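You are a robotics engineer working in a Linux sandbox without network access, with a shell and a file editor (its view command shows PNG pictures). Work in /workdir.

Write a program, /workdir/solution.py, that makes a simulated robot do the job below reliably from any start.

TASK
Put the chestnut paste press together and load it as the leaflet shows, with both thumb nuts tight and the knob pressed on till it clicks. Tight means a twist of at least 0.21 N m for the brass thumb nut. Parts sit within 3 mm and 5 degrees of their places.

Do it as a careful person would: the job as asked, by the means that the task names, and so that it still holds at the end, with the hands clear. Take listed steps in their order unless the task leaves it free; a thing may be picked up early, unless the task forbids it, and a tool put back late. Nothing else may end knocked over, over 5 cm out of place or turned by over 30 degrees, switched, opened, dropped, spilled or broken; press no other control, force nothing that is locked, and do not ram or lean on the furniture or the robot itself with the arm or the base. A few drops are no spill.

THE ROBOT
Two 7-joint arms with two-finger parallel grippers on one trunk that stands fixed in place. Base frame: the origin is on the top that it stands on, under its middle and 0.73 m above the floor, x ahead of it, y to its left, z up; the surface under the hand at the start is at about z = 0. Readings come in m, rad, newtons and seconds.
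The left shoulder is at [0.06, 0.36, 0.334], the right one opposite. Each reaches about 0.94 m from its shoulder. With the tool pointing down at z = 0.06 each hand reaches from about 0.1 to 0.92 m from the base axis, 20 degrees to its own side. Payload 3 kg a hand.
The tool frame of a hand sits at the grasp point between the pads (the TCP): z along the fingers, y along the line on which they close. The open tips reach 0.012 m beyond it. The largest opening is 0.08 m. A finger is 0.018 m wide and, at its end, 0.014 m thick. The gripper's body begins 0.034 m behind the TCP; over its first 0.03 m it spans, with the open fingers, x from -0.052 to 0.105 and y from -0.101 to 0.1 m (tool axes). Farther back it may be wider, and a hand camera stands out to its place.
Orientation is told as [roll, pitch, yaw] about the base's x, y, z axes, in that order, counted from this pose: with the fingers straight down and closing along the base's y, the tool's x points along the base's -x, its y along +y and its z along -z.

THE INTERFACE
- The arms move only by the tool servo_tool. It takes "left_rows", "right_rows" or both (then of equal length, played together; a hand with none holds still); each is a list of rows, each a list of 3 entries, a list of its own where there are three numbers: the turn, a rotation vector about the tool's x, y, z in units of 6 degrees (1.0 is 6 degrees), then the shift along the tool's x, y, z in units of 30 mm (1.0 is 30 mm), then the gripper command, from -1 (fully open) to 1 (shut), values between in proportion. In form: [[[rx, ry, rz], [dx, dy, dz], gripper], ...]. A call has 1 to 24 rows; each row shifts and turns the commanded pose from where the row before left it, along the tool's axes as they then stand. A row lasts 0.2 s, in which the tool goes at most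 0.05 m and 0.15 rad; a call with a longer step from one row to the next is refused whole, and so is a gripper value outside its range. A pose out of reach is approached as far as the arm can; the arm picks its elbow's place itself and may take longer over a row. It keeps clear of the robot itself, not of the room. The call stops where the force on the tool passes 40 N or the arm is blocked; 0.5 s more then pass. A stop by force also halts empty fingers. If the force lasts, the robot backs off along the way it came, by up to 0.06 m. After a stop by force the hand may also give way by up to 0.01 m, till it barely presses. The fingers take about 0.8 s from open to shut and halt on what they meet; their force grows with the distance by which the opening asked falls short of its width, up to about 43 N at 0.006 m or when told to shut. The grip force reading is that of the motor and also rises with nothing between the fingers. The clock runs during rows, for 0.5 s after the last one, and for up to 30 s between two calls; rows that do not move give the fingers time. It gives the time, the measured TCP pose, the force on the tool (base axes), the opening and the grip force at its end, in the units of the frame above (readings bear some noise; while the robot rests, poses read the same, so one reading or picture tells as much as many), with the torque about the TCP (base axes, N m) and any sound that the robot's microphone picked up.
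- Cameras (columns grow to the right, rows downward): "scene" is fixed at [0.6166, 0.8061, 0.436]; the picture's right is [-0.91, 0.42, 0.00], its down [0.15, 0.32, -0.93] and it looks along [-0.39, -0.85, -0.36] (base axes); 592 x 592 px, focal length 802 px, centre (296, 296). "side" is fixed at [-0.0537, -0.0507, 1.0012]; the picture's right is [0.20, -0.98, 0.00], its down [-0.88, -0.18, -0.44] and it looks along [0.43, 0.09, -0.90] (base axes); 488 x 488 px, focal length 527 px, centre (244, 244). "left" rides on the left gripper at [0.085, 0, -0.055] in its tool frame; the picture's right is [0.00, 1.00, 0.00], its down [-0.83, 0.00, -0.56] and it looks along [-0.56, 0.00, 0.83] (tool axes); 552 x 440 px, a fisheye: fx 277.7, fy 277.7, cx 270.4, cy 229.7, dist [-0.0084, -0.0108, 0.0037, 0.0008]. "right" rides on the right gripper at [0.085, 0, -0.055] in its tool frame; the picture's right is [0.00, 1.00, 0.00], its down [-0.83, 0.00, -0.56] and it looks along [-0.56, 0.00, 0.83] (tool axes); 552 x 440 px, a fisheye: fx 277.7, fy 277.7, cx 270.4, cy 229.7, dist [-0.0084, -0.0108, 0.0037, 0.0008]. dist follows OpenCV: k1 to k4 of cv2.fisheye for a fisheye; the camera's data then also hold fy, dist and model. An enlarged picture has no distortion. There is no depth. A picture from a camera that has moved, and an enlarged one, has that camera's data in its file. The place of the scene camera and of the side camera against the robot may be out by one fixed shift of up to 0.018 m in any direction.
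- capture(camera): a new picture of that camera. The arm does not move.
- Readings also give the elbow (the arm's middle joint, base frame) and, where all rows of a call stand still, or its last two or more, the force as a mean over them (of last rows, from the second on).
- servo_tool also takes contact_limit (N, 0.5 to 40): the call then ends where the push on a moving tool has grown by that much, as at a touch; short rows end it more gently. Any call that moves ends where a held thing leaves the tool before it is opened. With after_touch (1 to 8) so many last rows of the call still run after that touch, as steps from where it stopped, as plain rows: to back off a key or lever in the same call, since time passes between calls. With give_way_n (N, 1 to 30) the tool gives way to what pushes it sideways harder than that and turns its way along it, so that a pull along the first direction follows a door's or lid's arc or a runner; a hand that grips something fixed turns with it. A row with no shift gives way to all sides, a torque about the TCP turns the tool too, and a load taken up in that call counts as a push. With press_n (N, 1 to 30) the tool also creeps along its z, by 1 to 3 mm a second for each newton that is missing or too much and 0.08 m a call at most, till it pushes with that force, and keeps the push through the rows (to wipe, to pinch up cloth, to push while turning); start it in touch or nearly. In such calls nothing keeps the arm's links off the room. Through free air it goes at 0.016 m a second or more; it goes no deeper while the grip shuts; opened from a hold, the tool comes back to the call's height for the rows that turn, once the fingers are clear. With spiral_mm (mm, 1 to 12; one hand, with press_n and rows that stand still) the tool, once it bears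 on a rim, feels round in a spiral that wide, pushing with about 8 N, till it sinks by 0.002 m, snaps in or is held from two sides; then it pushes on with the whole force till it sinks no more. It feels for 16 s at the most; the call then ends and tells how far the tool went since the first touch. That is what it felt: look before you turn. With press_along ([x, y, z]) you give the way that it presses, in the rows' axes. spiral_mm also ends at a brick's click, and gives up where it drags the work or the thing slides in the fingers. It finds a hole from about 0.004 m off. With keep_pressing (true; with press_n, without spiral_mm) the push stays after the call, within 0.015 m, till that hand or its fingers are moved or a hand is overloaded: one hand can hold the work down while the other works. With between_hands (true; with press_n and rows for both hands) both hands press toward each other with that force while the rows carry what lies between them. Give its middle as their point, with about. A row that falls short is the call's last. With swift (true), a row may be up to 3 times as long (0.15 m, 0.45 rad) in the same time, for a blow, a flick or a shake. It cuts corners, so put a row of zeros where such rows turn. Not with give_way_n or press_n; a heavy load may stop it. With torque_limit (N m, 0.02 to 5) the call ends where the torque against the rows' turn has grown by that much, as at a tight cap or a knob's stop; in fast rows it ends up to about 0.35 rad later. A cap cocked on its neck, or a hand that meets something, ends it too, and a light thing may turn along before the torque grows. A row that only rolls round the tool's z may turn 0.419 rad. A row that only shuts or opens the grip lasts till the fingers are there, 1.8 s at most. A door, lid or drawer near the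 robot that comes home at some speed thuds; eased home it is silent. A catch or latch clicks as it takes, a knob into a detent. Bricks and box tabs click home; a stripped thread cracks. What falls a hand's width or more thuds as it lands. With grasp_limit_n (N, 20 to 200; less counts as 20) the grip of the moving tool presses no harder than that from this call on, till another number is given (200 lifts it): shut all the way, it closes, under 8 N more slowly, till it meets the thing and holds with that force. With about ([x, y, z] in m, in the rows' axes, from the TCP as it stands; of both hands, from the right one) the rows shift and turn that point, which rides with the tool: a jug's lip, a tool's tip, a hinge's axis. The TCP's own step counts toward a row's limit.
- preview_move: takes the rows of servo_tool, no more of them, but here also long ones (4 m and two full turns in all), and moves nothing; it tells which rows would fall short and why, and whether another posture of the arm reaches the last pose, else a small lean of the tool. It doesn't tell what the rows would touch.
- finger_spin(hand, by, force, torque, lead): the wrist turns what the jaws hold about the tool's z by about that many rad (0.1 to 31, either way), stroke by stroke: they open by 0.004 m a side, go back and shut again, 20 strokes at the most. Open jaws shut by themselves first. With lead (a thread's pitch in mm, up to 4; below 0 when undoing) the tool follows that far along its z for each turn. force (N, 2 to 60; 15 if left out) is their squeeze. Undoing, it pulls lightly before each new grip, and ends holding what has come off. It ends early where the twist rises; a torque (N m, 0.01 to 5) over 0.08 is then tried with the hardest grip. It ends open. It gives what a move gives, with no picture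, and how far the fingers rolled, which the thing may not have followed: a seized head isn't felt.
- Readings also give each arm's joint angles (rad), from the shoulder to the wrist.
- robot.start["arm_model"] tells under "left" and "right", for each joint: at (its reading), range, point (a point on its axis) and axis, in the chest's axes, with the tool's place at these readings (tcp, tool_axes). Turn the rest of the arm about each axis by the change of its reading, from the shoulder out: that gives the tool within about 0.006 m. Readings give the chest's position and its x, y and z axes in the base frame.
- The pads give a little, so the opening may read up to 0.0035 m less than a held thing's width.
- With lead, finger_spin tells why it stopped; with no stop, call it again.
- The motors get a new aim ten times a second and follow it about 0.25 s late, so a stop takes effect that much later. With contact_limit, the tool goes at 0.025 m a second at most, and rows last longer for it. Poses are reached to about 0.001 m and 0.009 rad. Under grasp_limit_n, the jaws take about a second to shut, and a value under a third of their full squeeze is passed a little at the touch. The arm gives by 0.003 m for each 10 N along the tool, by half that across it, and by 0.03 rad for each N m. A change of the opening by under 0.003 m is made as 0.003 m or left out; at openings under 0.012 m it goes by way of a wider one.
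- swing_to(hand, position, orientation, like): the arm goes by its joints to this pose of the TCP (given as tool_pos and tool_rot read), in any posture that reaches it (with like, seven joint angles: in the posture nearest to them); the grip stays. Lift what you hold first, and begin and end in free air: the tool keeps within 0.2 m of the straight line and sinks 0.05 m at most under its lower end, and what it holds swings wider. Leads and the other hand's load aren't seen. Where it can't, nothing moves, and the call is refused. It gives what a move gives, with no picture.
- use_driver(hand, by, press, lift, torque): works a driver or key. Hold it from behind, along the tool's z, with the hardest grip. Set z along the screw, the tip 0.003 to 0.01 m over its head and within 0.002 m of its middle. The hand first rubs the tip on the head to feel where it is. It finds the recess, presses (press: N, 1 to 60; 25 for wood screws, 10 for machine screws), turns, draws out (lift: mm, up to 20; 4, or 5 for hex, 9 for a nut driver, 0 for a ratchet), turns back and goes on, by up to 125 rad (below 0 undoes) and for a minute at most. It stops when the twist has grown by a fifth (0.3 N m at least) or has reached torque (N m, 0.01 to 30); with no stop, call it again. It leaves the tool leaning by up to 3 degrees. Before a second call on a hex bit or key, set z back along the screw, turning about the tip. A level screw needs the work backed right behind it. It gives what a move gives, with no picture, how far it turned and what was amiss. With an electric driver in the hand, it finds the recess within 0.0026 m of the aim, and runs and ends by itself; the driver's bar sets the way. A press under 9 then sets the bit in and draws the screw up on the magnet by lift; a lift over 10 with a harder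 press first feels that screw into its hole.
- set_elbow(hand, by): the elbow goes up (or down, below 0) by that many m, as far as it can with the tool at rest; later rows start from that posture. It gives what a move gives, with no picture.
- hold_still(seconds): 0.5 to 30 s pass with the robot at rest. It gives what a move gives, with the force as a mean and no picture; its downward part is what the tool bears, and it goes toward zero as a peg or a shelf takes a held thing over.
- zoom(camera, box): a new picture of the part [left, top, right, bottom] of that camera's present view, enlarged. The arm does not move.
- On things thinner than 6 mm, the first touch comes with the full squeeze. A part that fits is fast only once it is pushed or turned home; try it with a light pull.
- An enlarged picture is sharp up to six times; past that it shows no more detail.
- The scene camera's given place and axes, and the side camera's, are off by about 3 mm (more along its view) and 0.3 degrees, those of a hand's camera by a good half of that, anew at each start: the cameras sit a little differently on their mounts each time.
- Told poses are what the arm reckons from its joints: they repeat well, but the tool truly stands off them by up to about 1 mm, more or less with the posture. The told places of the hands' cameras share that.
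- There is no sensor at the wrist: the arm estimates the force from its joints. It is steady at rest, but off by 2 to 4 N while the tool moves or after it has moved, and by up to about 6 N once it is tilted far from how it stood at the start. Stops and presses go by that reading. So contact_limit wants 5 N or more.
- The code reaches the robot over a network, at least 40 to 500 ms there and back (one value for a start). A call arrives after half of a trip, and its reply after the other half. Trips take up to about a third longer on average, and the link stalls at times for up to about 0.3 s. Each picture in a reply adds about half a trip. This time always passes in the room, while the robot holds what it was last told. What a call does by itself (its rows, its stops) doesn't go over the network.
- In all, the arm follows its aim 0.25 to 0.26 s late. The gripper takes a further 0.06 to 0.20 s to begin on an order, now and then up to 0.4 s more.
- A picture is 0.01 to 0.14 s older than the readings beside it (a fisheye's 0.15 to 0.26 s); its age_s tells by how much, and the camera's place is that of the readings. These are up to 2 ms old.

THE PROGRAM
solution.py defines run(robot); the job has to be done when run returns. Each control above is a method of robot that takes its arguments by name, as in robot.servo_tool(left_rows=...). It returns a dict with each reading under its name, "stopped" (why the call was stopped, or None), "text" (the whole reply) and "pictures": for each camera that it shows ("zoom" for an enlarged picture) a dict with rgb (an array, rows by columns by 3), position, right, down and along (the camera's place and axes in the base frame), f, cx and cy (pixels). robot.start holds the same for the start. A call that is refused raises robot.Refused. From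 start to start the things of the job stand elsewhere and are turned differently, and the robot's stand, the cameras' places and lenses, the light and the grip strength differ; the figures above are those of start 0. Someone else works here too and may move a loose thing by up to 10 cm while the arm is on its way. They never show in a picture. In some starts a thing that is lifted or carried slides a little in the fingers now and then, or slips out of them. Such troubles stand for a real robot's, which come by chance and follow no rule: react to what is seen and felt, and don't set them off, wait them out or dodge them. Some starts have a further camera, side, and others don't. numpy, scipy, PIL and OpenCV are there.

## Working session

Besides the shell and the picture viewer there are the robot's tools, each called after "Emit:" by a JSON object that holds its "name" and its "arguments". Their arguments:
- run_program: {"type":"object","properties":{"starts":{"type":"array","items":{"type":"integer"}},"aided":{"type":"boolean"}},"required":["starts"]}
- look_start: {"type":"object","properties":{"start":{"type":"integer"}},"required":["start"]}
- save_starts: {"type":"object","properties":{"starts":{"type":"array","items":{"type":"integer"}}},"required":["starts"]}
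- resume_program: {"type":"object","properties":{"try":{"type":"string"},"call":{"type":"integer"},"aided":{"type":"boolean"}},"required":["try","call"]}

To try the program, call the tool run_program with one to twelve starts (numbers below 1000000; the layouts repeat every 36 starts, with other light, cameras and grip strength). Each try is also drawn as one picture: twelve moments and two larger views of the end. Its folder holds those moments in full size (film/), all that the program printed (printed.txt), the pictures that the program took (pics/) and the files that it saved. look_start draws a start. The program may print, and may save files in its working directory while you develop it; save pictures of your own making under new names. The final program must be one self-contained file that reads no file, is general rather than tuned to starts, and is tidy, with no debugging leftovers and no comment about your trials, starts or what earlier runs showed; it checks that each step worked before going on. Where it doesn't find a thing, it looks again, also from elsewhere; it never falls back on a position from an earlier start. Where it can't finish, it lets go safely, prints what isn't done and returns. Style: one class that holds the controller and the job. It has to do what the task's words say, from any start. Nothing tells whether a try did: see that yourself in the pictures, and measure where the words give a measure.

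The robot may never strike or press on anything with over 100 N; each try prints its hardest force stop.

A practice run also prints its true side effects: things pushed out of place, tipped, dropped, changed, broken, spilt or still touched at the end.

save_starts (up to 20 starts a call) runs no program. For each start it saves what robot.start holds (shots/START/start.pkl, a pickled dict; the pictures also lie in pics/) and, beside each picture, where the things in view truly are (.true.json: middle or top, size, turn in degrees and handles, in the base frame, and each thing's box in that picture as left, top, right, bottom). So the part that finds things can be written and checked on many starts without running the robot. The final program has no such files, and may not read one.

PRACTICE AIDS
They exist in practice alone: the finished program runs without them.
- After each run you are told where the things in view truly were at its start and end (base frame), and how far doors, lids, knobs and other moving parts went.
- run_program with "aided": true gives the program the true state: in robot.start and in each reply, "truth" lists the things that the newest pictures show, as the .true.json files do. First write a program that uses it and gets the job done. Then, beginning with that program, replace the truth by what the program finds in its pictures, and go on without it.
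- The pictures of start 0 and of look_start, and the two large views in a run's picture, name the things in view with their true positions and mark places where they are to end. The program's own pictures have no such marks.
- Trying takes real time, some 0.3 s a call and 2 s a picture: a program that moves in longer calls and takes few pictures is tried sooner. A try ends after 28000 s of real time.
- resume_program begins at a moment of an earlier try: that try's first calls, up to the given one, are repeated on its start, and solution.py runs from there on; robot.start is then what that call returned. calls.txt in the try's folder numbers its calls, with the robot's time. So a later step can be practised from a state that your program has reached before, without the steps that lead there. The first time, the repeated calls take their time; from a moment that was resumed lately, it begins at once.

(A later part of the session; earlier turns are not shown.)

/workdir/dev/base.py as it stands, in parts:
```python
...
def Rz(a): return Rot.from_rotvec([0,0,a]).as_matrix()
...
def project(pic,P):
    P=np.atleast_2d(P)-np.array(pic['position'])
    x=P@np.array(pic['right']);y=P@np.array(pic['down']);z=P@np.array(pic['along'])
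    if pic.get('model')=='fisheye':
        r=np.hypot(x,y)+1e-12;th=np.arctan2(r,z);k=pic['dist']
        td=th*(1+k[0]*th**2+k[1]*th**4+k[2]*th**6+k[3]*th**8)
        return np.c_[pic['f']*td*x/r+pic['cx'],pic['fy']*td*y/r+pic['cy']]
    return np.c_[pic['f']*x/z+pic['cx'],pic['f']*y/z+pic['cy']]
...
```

View /workdir/pics/a.png

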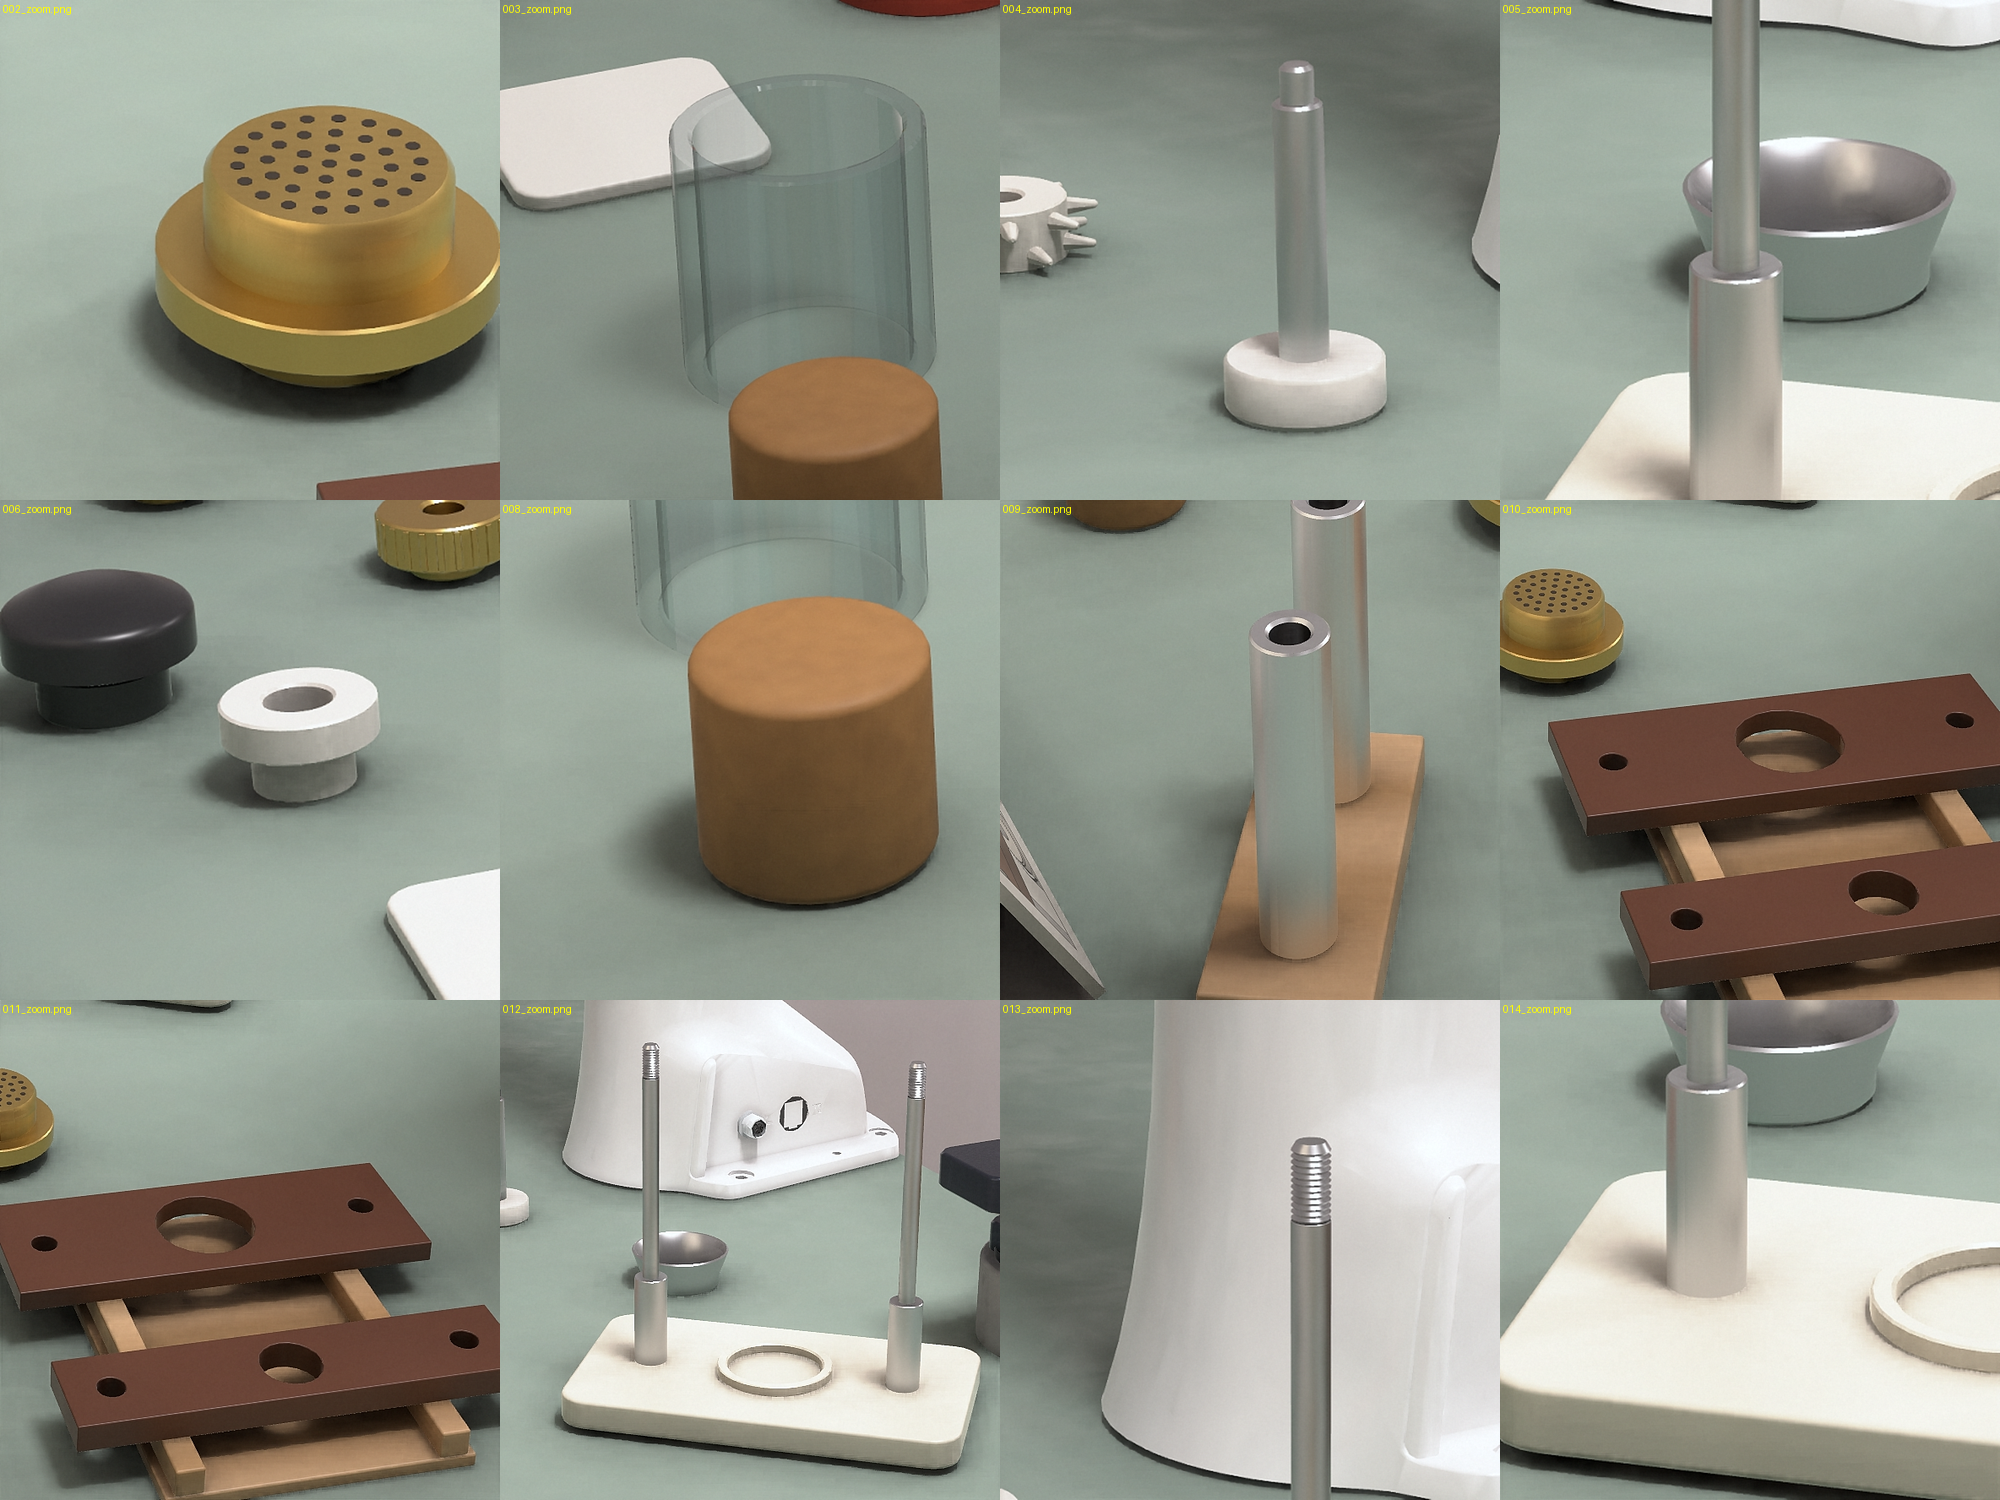

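View /workdir/pics/b.png

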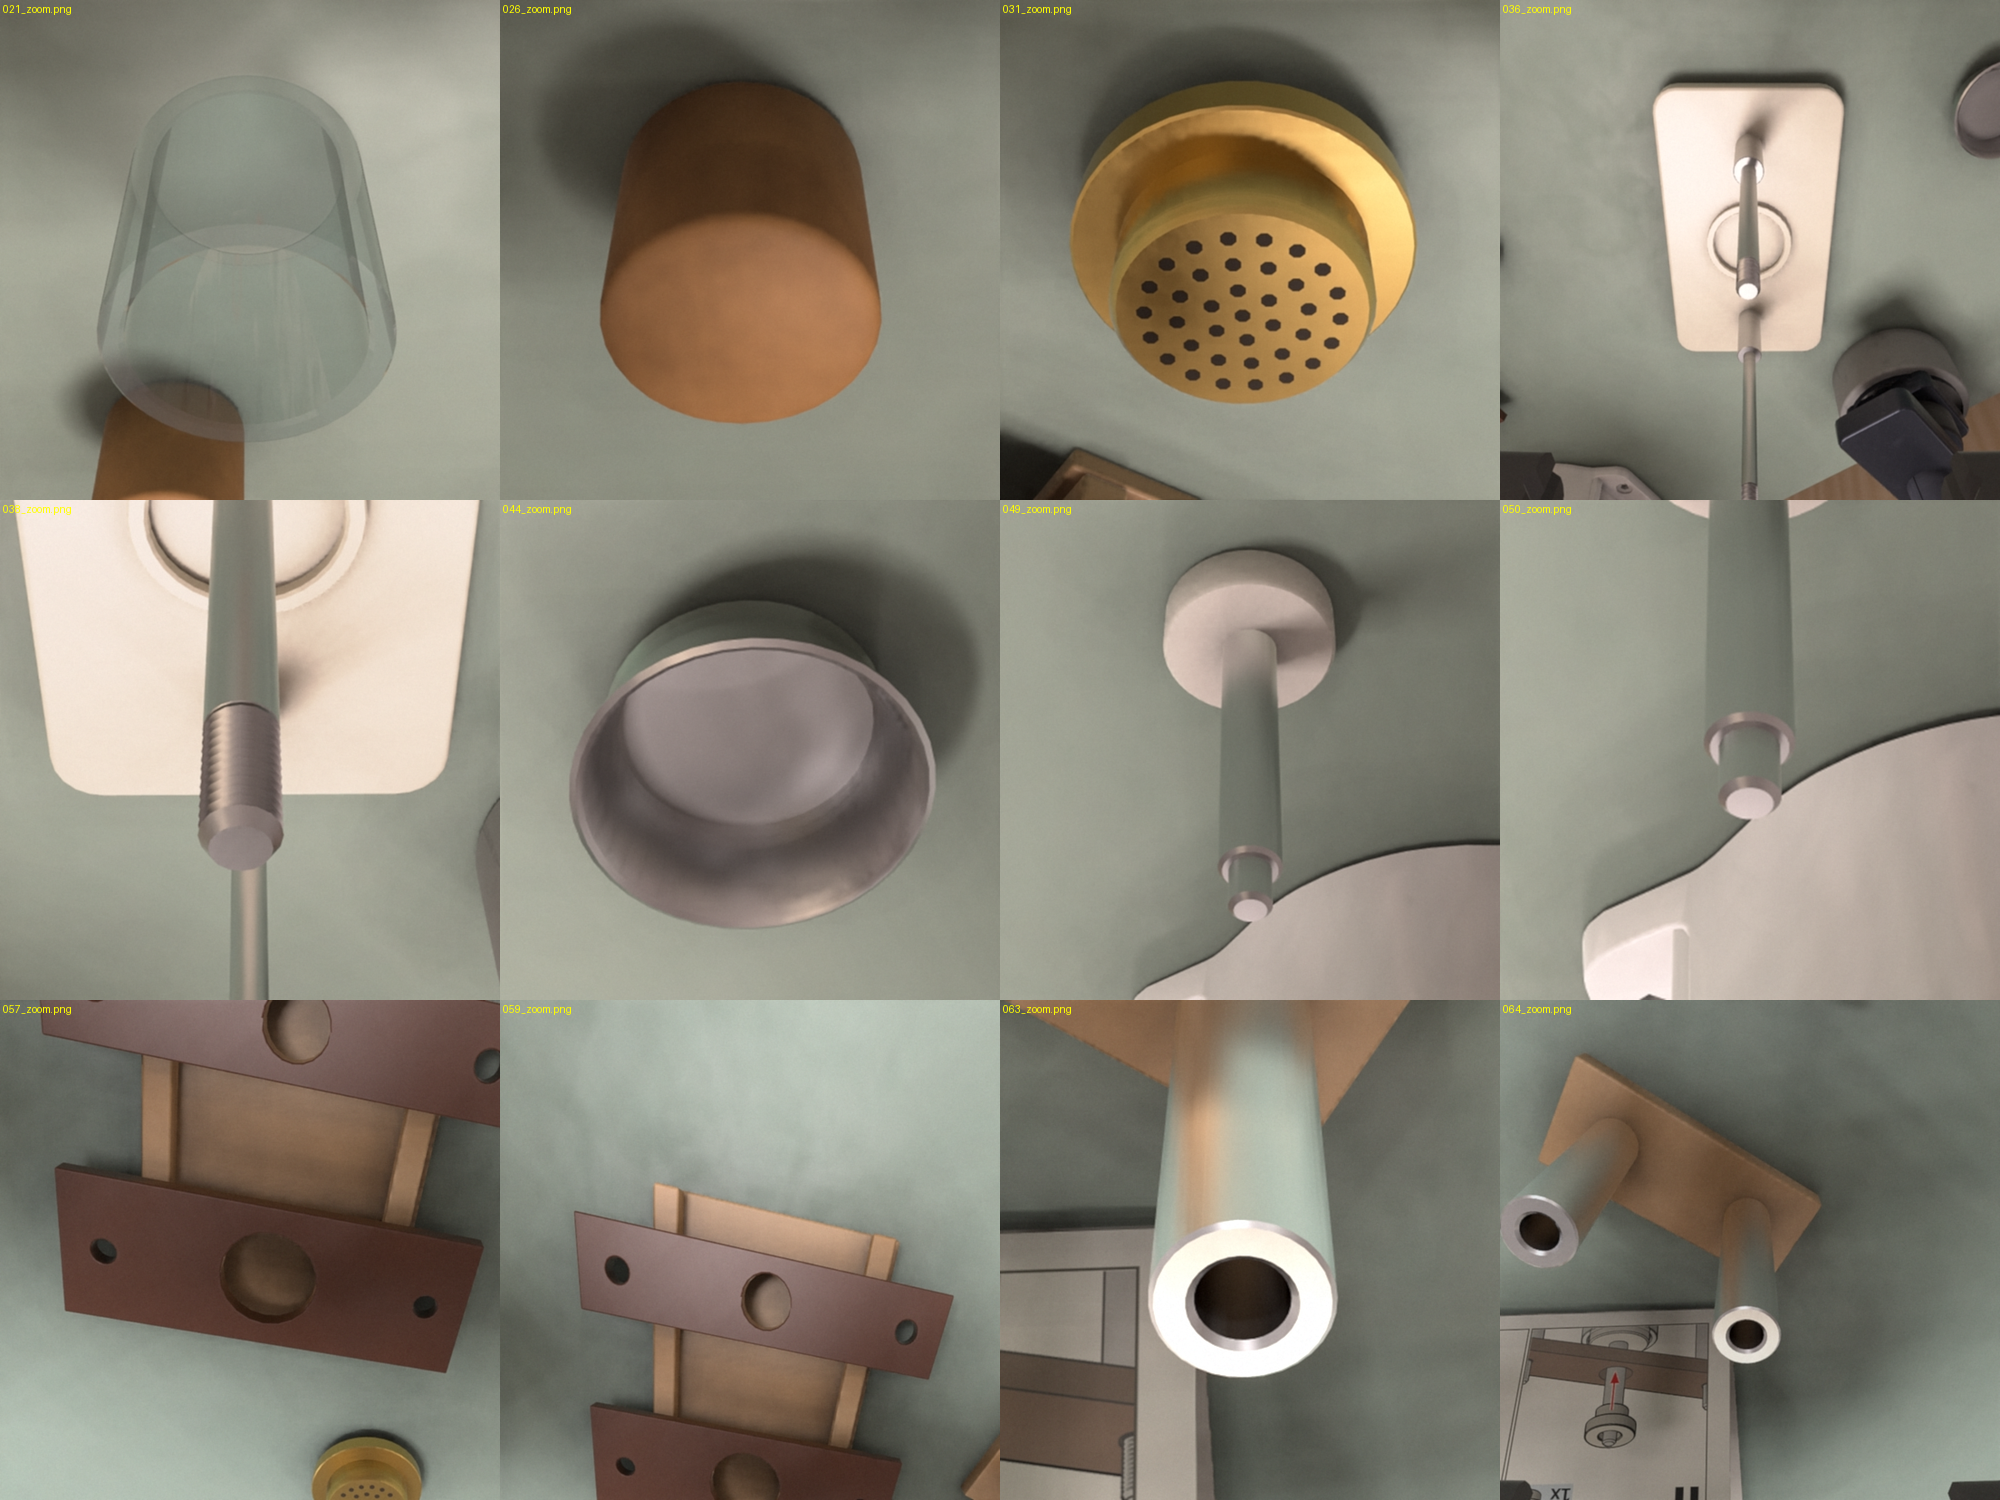

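```bash
cd /workdir; cat > dev/meas.py <<'EOF'
import sys,json,pickle,glob
sys.path.insert(0,'/workdir/dev')
from base import *
from PIL import Image
def load(f):
    p=json.load(open(f[:-4]+'.json'));p['rgb']=np.array(Image.open(f).convert('RGB'))
    for k in('position','right','down','along'):p[k]=np.array(p[k],float)
    return p
def lathe_pts(prof,cam,off=(0,0),n=72):
    """prof closed polygon (mm); cam in part frame mm"""
    P=[];T=[];a=np.linspace(0,2*np.pi,n,endpoint=False)+.01
    for r,z in prof:
        if r<=0: continue
        P.append(np.c_[r*np.cos(a),r*np.sin(a),0*a+z]);T.append(np.c_[-np.sin(a),np.cos(a),0*a])
    c=cam-np.r_[off,0];ph=np.arctan2(c[1],c[0]);d=np.hypot(c[0],c[1])
    for (r0,z0),(r1,z1) in zip(prof,prof[1:]):
        if z1-z0>3 and r0>0:
            k=(r1-r0)/(z1-z0);cs=np.clip((r0+k*(c[2]-z0))/d,-1,1);t=np.linspace(.1,.9,16)
            for sg in(-1,1):
                b=ph+sg*np.arccos(cs);A=np.array([r0*np.cos(b),r0*np.sin(b),z0]);B=np.array([r1*np.cos(b),r1*np.sin(b),z1])
                P.append(A+t[:,None]*(B-A));T.append(np.tile((B-A)/np.linalg.norm(B-A),(len(t),1)))
    return np.vstack(P)+np.r_[off,0],np.vstack(T)
def lathe_in(prof,Q,off=(0,0)):
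    pr=np.array(prof,float);m=np.zeros((2000,400),np.uint8)
    cv2.fillPoly(m,[np.round(pr*10+[0,10]).astype(np.int32)],1);m=cv2.erode(m,np.ones((5,5),np.uint8))
    i=np.clip((Q[...,2]*10+10).round().astype(int),0,1999);j=np.clip((np.hypot(Q[...,0]-off[0],Q[...,1]-off[1])*10).round().astype(int),0,399)
    return m[i,j]>0
def box_pts(a,b,zs,rc=0):
    P=[];T=[];t=np.linspace(-1,1,30)*.95
    for z in zs:
        for s in(-1,1):
            P.append(np.c_[t*(a-rc),0*t+s*b,0*t+z]);T.append(np.tile([1.,0,0],(30,1)))
            P.append(np.c_[0*t+s*a,t*(b-rc),0*t+z]);T.append(np.tile([0,1.,0],(30,1)))
    return np.vstack(P),np.vstack(T)
def visible(P,cam,inside):
    d=cam-P;d/=np.linalg.norm(d,axis=1)[:,None];s=np.r_[np.arange(.4,8,.3),np.arange(8,200,1.)]
    return ~inside(P[:,None]+s[None,:,None]*d[:,None]).any(1)
def profiles(img,u,n,L):
    s=np.arange(-L-2,L+2.01,.5);t=np.c_[-n[:,1],n[:,0]];acc=0
    for k in(-2,0,2):
        q=(u[:,None]+s[None,:,None]*n[:,None]+k*t[:,None]).astype(np.float32)-.5
        acc=acc+cv2.remap(img,q[...,0],q[...,1],cv2.INTER_LINEAR,borderMode=cv2.BORDER_REPLICATE)/3
    g=np.linalg.norm(acc[:,4:]-acc[:,:-4],axis=2)/2
    return s[2:-2],g
def fitdims(build,par,free,views,sig=(14,10,7,5,4,3,2,2,1.5,1.5,1.5),out=None,camsig=None):
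    """views: (pic,centre(m),yaw). per view: 3 translation + yaw"""
    par=dict(par);X=np.r_[[par[k] for k in free],np.zeros(4*len(views))];X0=X.copy();nf=len(free)
    imgs=[cv2.GaussianBlur(v[0]['rgb'].astype(np.float32),(0,0),.8) for v in views]
    def geo(X,i,vis=False):
        pr=dict(par);pr.update(zip(free,X[:nf]));pic,c,yaw=views[i];e=X[nf+4*i:nf+4*i+4]
        R=Rz((yaw+e[3])*D);c=np.array(c)+e[:3]/1000;cam=R.T@(pic['position']-c)*1000
        P,T,ins=build(pr,cam)
        u=project(pic,P@R.T/1000+c)
        if not vis: return u
        t=project(pic,(P+.05*T)@R.T/1000+c)-u;t/=np.linalg.norm(t,axis=1)[:,None]+1e-12
        H,W=pic['rgb'].shape[:2]
        ok=visible(P,cam,ins)&(u>4).all(1)&(u[:,0]<W-4)&(u[:,1]<H-4)
        return u,np.c_[-t[:,1],t[:,0]],ok
    for i in range(len(views)):  # coarse shift
        u,n,ok=geo(X,i,True);u,n=u[ok],n[ok];im=cv2.GaussianBlur(imgs[i],(0,0),1.5)
        gx=cv2.Sobel(im,-1,1,0)/8;gy=cv2.Sobel(im,-1,0,1)/8;H,W=im.shape[:2];best=(-1,0)
        for dx in range(-110,111,3):
            for dy in range(-110,111,3):
                q=(u+[dx,dy]).astype(int);m=(q[:,0]>=0)&(q[:,0]<W)&(q[:,1]>=0)&(q[:,1]<H);q=q[m]
                g=np.linalg.norm(gx[q[:,1],q[:,0]]*n[m,:1]+gy[q[:,1],q[:,0]]*n[m,1:],axis=1);sc=(g/(g+3)).sum()
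                if sc>best[0]:best=(sc,(dx,dy))
        pic,c,_=views[i];k=(np.array(c)-pic['position'])@pic['along']/pic['f']*1000
        X[nf+4*i:nf+4*i+3]=k*(best[1][0]*pic['right']+best[1][1]*pic['down'])
    for it,sg in enumerate(sig):
        A=[];b=[];dbg=[]
        for i in range(len(views)):
            u,n,ok=geo(X,i,True);J=np.zeros((ok.sum(),len(X)))
            for j in list(range(nf))+list(range(nf+4*i,nf+4*i+4)):
                Y=X.copy();Y[j]+=.01;J[:,j]=((geo(Y,i)-u)[ok]*n[ok]).sum(1)/.01
            s,g=profiles(imgs[i],u[ok],n[ok],3*sg)
            pk=np.zeros_like(g,bool);pk[:,1:-1]=(g[:,1:-1]>=g[:,:-2])&(g[:,1:-1]>g[:,2:])
            sc=pk*g/(g+4)*np.exp(-s**2/2/sg**2);j=np.clip(sc.argmax(1),1,len(s)-2);r=np.arange(len(j))
            den=g[r,j-1]-2*g[r,j]+g[r,j+1];e=s[j]+np.clip(.25*(g[r,j-1]-g[r,j+1])/np.minimum(den,-1e-6),-.25,.25)
            w=sc[r,j]/ (1+(e/sg)**2)/sg
            A.append(J*w[:,None]);b.append(e*w);dbg.append((u[ok],n[ok],e,w))
        pw=np.r_[np.full(nf,.5),np.tile([.3,.3,.3,.3],len(views))]
        if camsig: pw[nf:]=np.tile([1/camsig]*3+[.3],len(views))
        A=np.vstack(A+[np.diag(pw)]);b=np.r_[np.concatenate(b),pw*(X0-X)]
        X=X+np.linalg.lstsq(A,b,rcond=None)[0]
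    print({k:round(float(v),2) for k,v in zip(free,X)},'\n   ',X[nf:].reshape(-1,4).round(2).tolist())
    ims=[]
    for i in range(len(views)):
        u,n,ok=geo(X,i,True);im=cv2.resize(views[i][0]['rgb'],None,fx=2,fy=2,interpolation=cv2.INTER_CUBIC)
        for q in u[ok]: cv2.circle(im,(int(q[0]*2*16-8),int(q[1]*2*16-8)),20,(255,0,255),-1,cv2.LINE_AA,4)
        ims.append(im)
    return dict(zip(free,X)),ims
def sheet(ims,out,size=660,cols=3):
    W=np.zeros(((len(ims)+cols-1)//cols*size,cols*size,3),np.uint8)
    for i,m in enumerate(ims):
        k=size/max(m.shape[:2]);m=cv2.resize(m,None,fx=k,fy=k,interpolation=cv2.INTER_AREA)[:size,:size]
        W[i//cols*size:i//cols*size+m.shape[0],i%cols*size:i%cols*size+m.shape[1]]=m
    Image.fromarray(W).save(out)
def L(fn):
    def build(p,cam):
        prof=fn(type('P',(),p));P,T=lathe_pts(prof,cam);return P,T,lambda Q:lathe_in(prof,Q)
    return build
EOF
cat > dev/m1.py <<'EOF'
from meas import *
a=lambda n:load(f'/workdir/runs/005_start0/pics/{n:03d}_zoom.png');b=lambda n:load(f'/workdir/runs/003_start0/pics/{n:03d}_zoom.png')
ims=[]
def go(name,fn,par,fixed,views,c):
    print(name,end=' ');r,im=fitdims(L(fn),par,[k for k in par if k not in fixed],[(v,c,0) for v in views]);ims.extend(im)
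go('die',lambda p:[(0,0),(p.rs,0),(p.rs,p.z1),(p.rf,p.z1),(p.rf,p.z2-.5),(p.rf-.5,p.z2),(p.rb,p.z2),(p.rb,p.z3),(p.rt,p.h),(0,p.h)],dict(rs=16.5,z1=8,rf=27,z2=15,rb=20,z3=27.5,rt=18.5,h=30),['h'],[a(2),a(31)],[.302,.167,0])
go('barrel',lambda p:[(p.ri,0),(p.ro,0),(p.ro,p.h),(p.ri,p.h)],dict(ri=20.5,ro=24.5,h=50),[],[a(3),a(21)],[.398,.026,0])
go('piston',lambda p:[(0,0),(p.r,0),(p.r,p.z1-.8),(p.r-.8,p.z1),(p.rr,p.z1),(p.rr,p.z2-.8),(p.rr-.8,p.z2),(p.rt,p.z2),(p.rt,p.h-1),(p.rt-1,p.h),(0,p.h)],dict(r=19.5,z1=12,rr=6,z2=76,rt=4,h=85),[],[a(4),a(49),a(50)],[.206,-.3,0])
go('cup',lambda p:[(0,0),(p.r0,0),(p.r0,p.z1),(p.r1,p.h),(p.r2,p.h),(p.r3,p.z2),(0,p.z2)],dict(r0=23,z1=8,r1=27,h=21,r2=25.5,r3=21.5,z2=2),[],[a(5),a(44)],[.152,-.158,0])
sheet(ims,'/workdir/pics/a.png')
ims=[]
go('bush',lambda p:[(p.ri,0),(p.r0,0),(p.r0,p.z1),(p.r,p.z1),(p.r,p.h-.6),(p.r-.6,p.h),(p.ri+.6,p.h),(p.ri,p.h-.6)],dict(ri=6.6,r0=10,z1=10,r=15,h=18),[],[a(6),b(10)],[.433,-.175,0])
go('knob',lambda p:[(0,0),(p.r0,0),(p.r0,p.z1),(p.r,p.z1),(p.r,p.z2),(0,25)],dict(r0=13,z1=12,r=19,z2=21),[],[a(6),b(8)],[.461,-.23,0])
go('nut',lambda p:[(p.ri,0),(p.r0,0),(p.r0,p.z1),(p.r,p.z1),(p.r,p.h-.6),(p.r-.6,p.h),(p.ri+.8,p.h),(p.ri,p.h-.8)],dict(ri=4.2,r0=8,z1=4,r=13.8,h=14),['h'],[a(6),b(6)],[.38,-.273,0])
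go('ring',lambda p:[(p.ri,0),(p.r,0),(p.r,p.h-.6),(p.r-.6,p.h),(p.ri+.8,p.h),(p.ri,p.h-.8)],dict(ri=20.5,r=27,h=7),[],[b(13)],[.314,-.142,0])
go('paste',lambda p:[(0,0),(p.r,0),(p.r,p.h),(0,p.h)],dict(r=18.5,h=34.5),[],[a(8),a(26)],[.417,.106,0])
go('sleeve',lambda p:[(p.ri,0),(p.r,0),(p.r,p.h-.6),(p.r-.6,p.h),(p.ri+.8,p.h),(p.ri,p.h-.8)],dict(ri=4.7,r=9,h=82),[],[a(9),a(63),a(64)],[.446,.323,0.012])
sheet(ims,'/workdir/pics/b.png',500,4)
EOF
cd dev; time python3 m1.py
```

```text
die {'rs': 16.98, 'z1': 8.59, 'rf': 27.35, 'z2': 16.27, 'rb': 19.8, 'z3': 27.29, 'rt': 18.56} 
    [[-11.19, 5.25, 0.53, -0.0], [1.41, 1.16, 1.88, -0.01]]
barrel {'ri': 20.44, 'ro': 24.97, 'h': 49.68} 
    [[-10.37, 2.39, 0.59, -0.0], [1.31, 0.76, 2.15, 0.0]]
piston {'r': 19.53, 'z1': 11.64, 'rr': 6.05, 'z2': 75.47, 'rt': 4.04, 'h': 84.57} 
    [[-12.3, 2.26, 3.68, 0.0], [-0.78, 0.64, 2.71, -0.0], [-0.37, 0.71, 3.17, -0.0]]
cup {'r0': 22.47, 'z1': 6.41, 'r1': 27.45, 'h': 20.8, 'r2': 26.31, 'r3': 20.9, 'z2': 2.42} 
    [[-12.76, 5.01, 3.14, 0.0], [-0.98, 0.57, 0.33, -0.0]]
bush {'ri': 6.72, 'r0': 9.98, 'z1': 10.13, 'r': 15.24, 'h': 17.8} 
    [[-9.83, 1.11, 1.09, 0.0], [0.93, -1.0, 2.91, -0.0]]
knob {'r0': 12.84, 'z1': 12.07, 'r': 19.2, 'z2': 20.94} 
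    [[-10.04, 1.08, 1.0, -0.0], [0.69, -1.39, 1.48, 0.0]]
nut {'ri': 4.44, 'r0': 7.93, 'z1': 4.34, 'r': 14.3} 
    [[-10.25, 2.06, 1.79, 0.0], [1.24, -0.84, 2.4, -0.0]]
ring {'ri': 20.55, 'r': 27.57, 'h': 6.98} 
    [[1.45, -1.19, 1.65, -0.0]]
paste {'r': 18.79, 'h': 33.94} 
    [[-9.58, 2.77, -0.19, 0.0], [2.06, 0.57, 1.3, 0.0]]
sleeve {'ri': 4.69, 'r': 9.18, 'h': 83.01} 
    [[-8.65, 5.6, -0.4, 0.0], [-1.19, -1.48, -2.0, -0.0], [-0.84, -1.51, -2.46, -0.0]]
real	0m15.798s
user	0m16.669s
sys	0m0.298s
```

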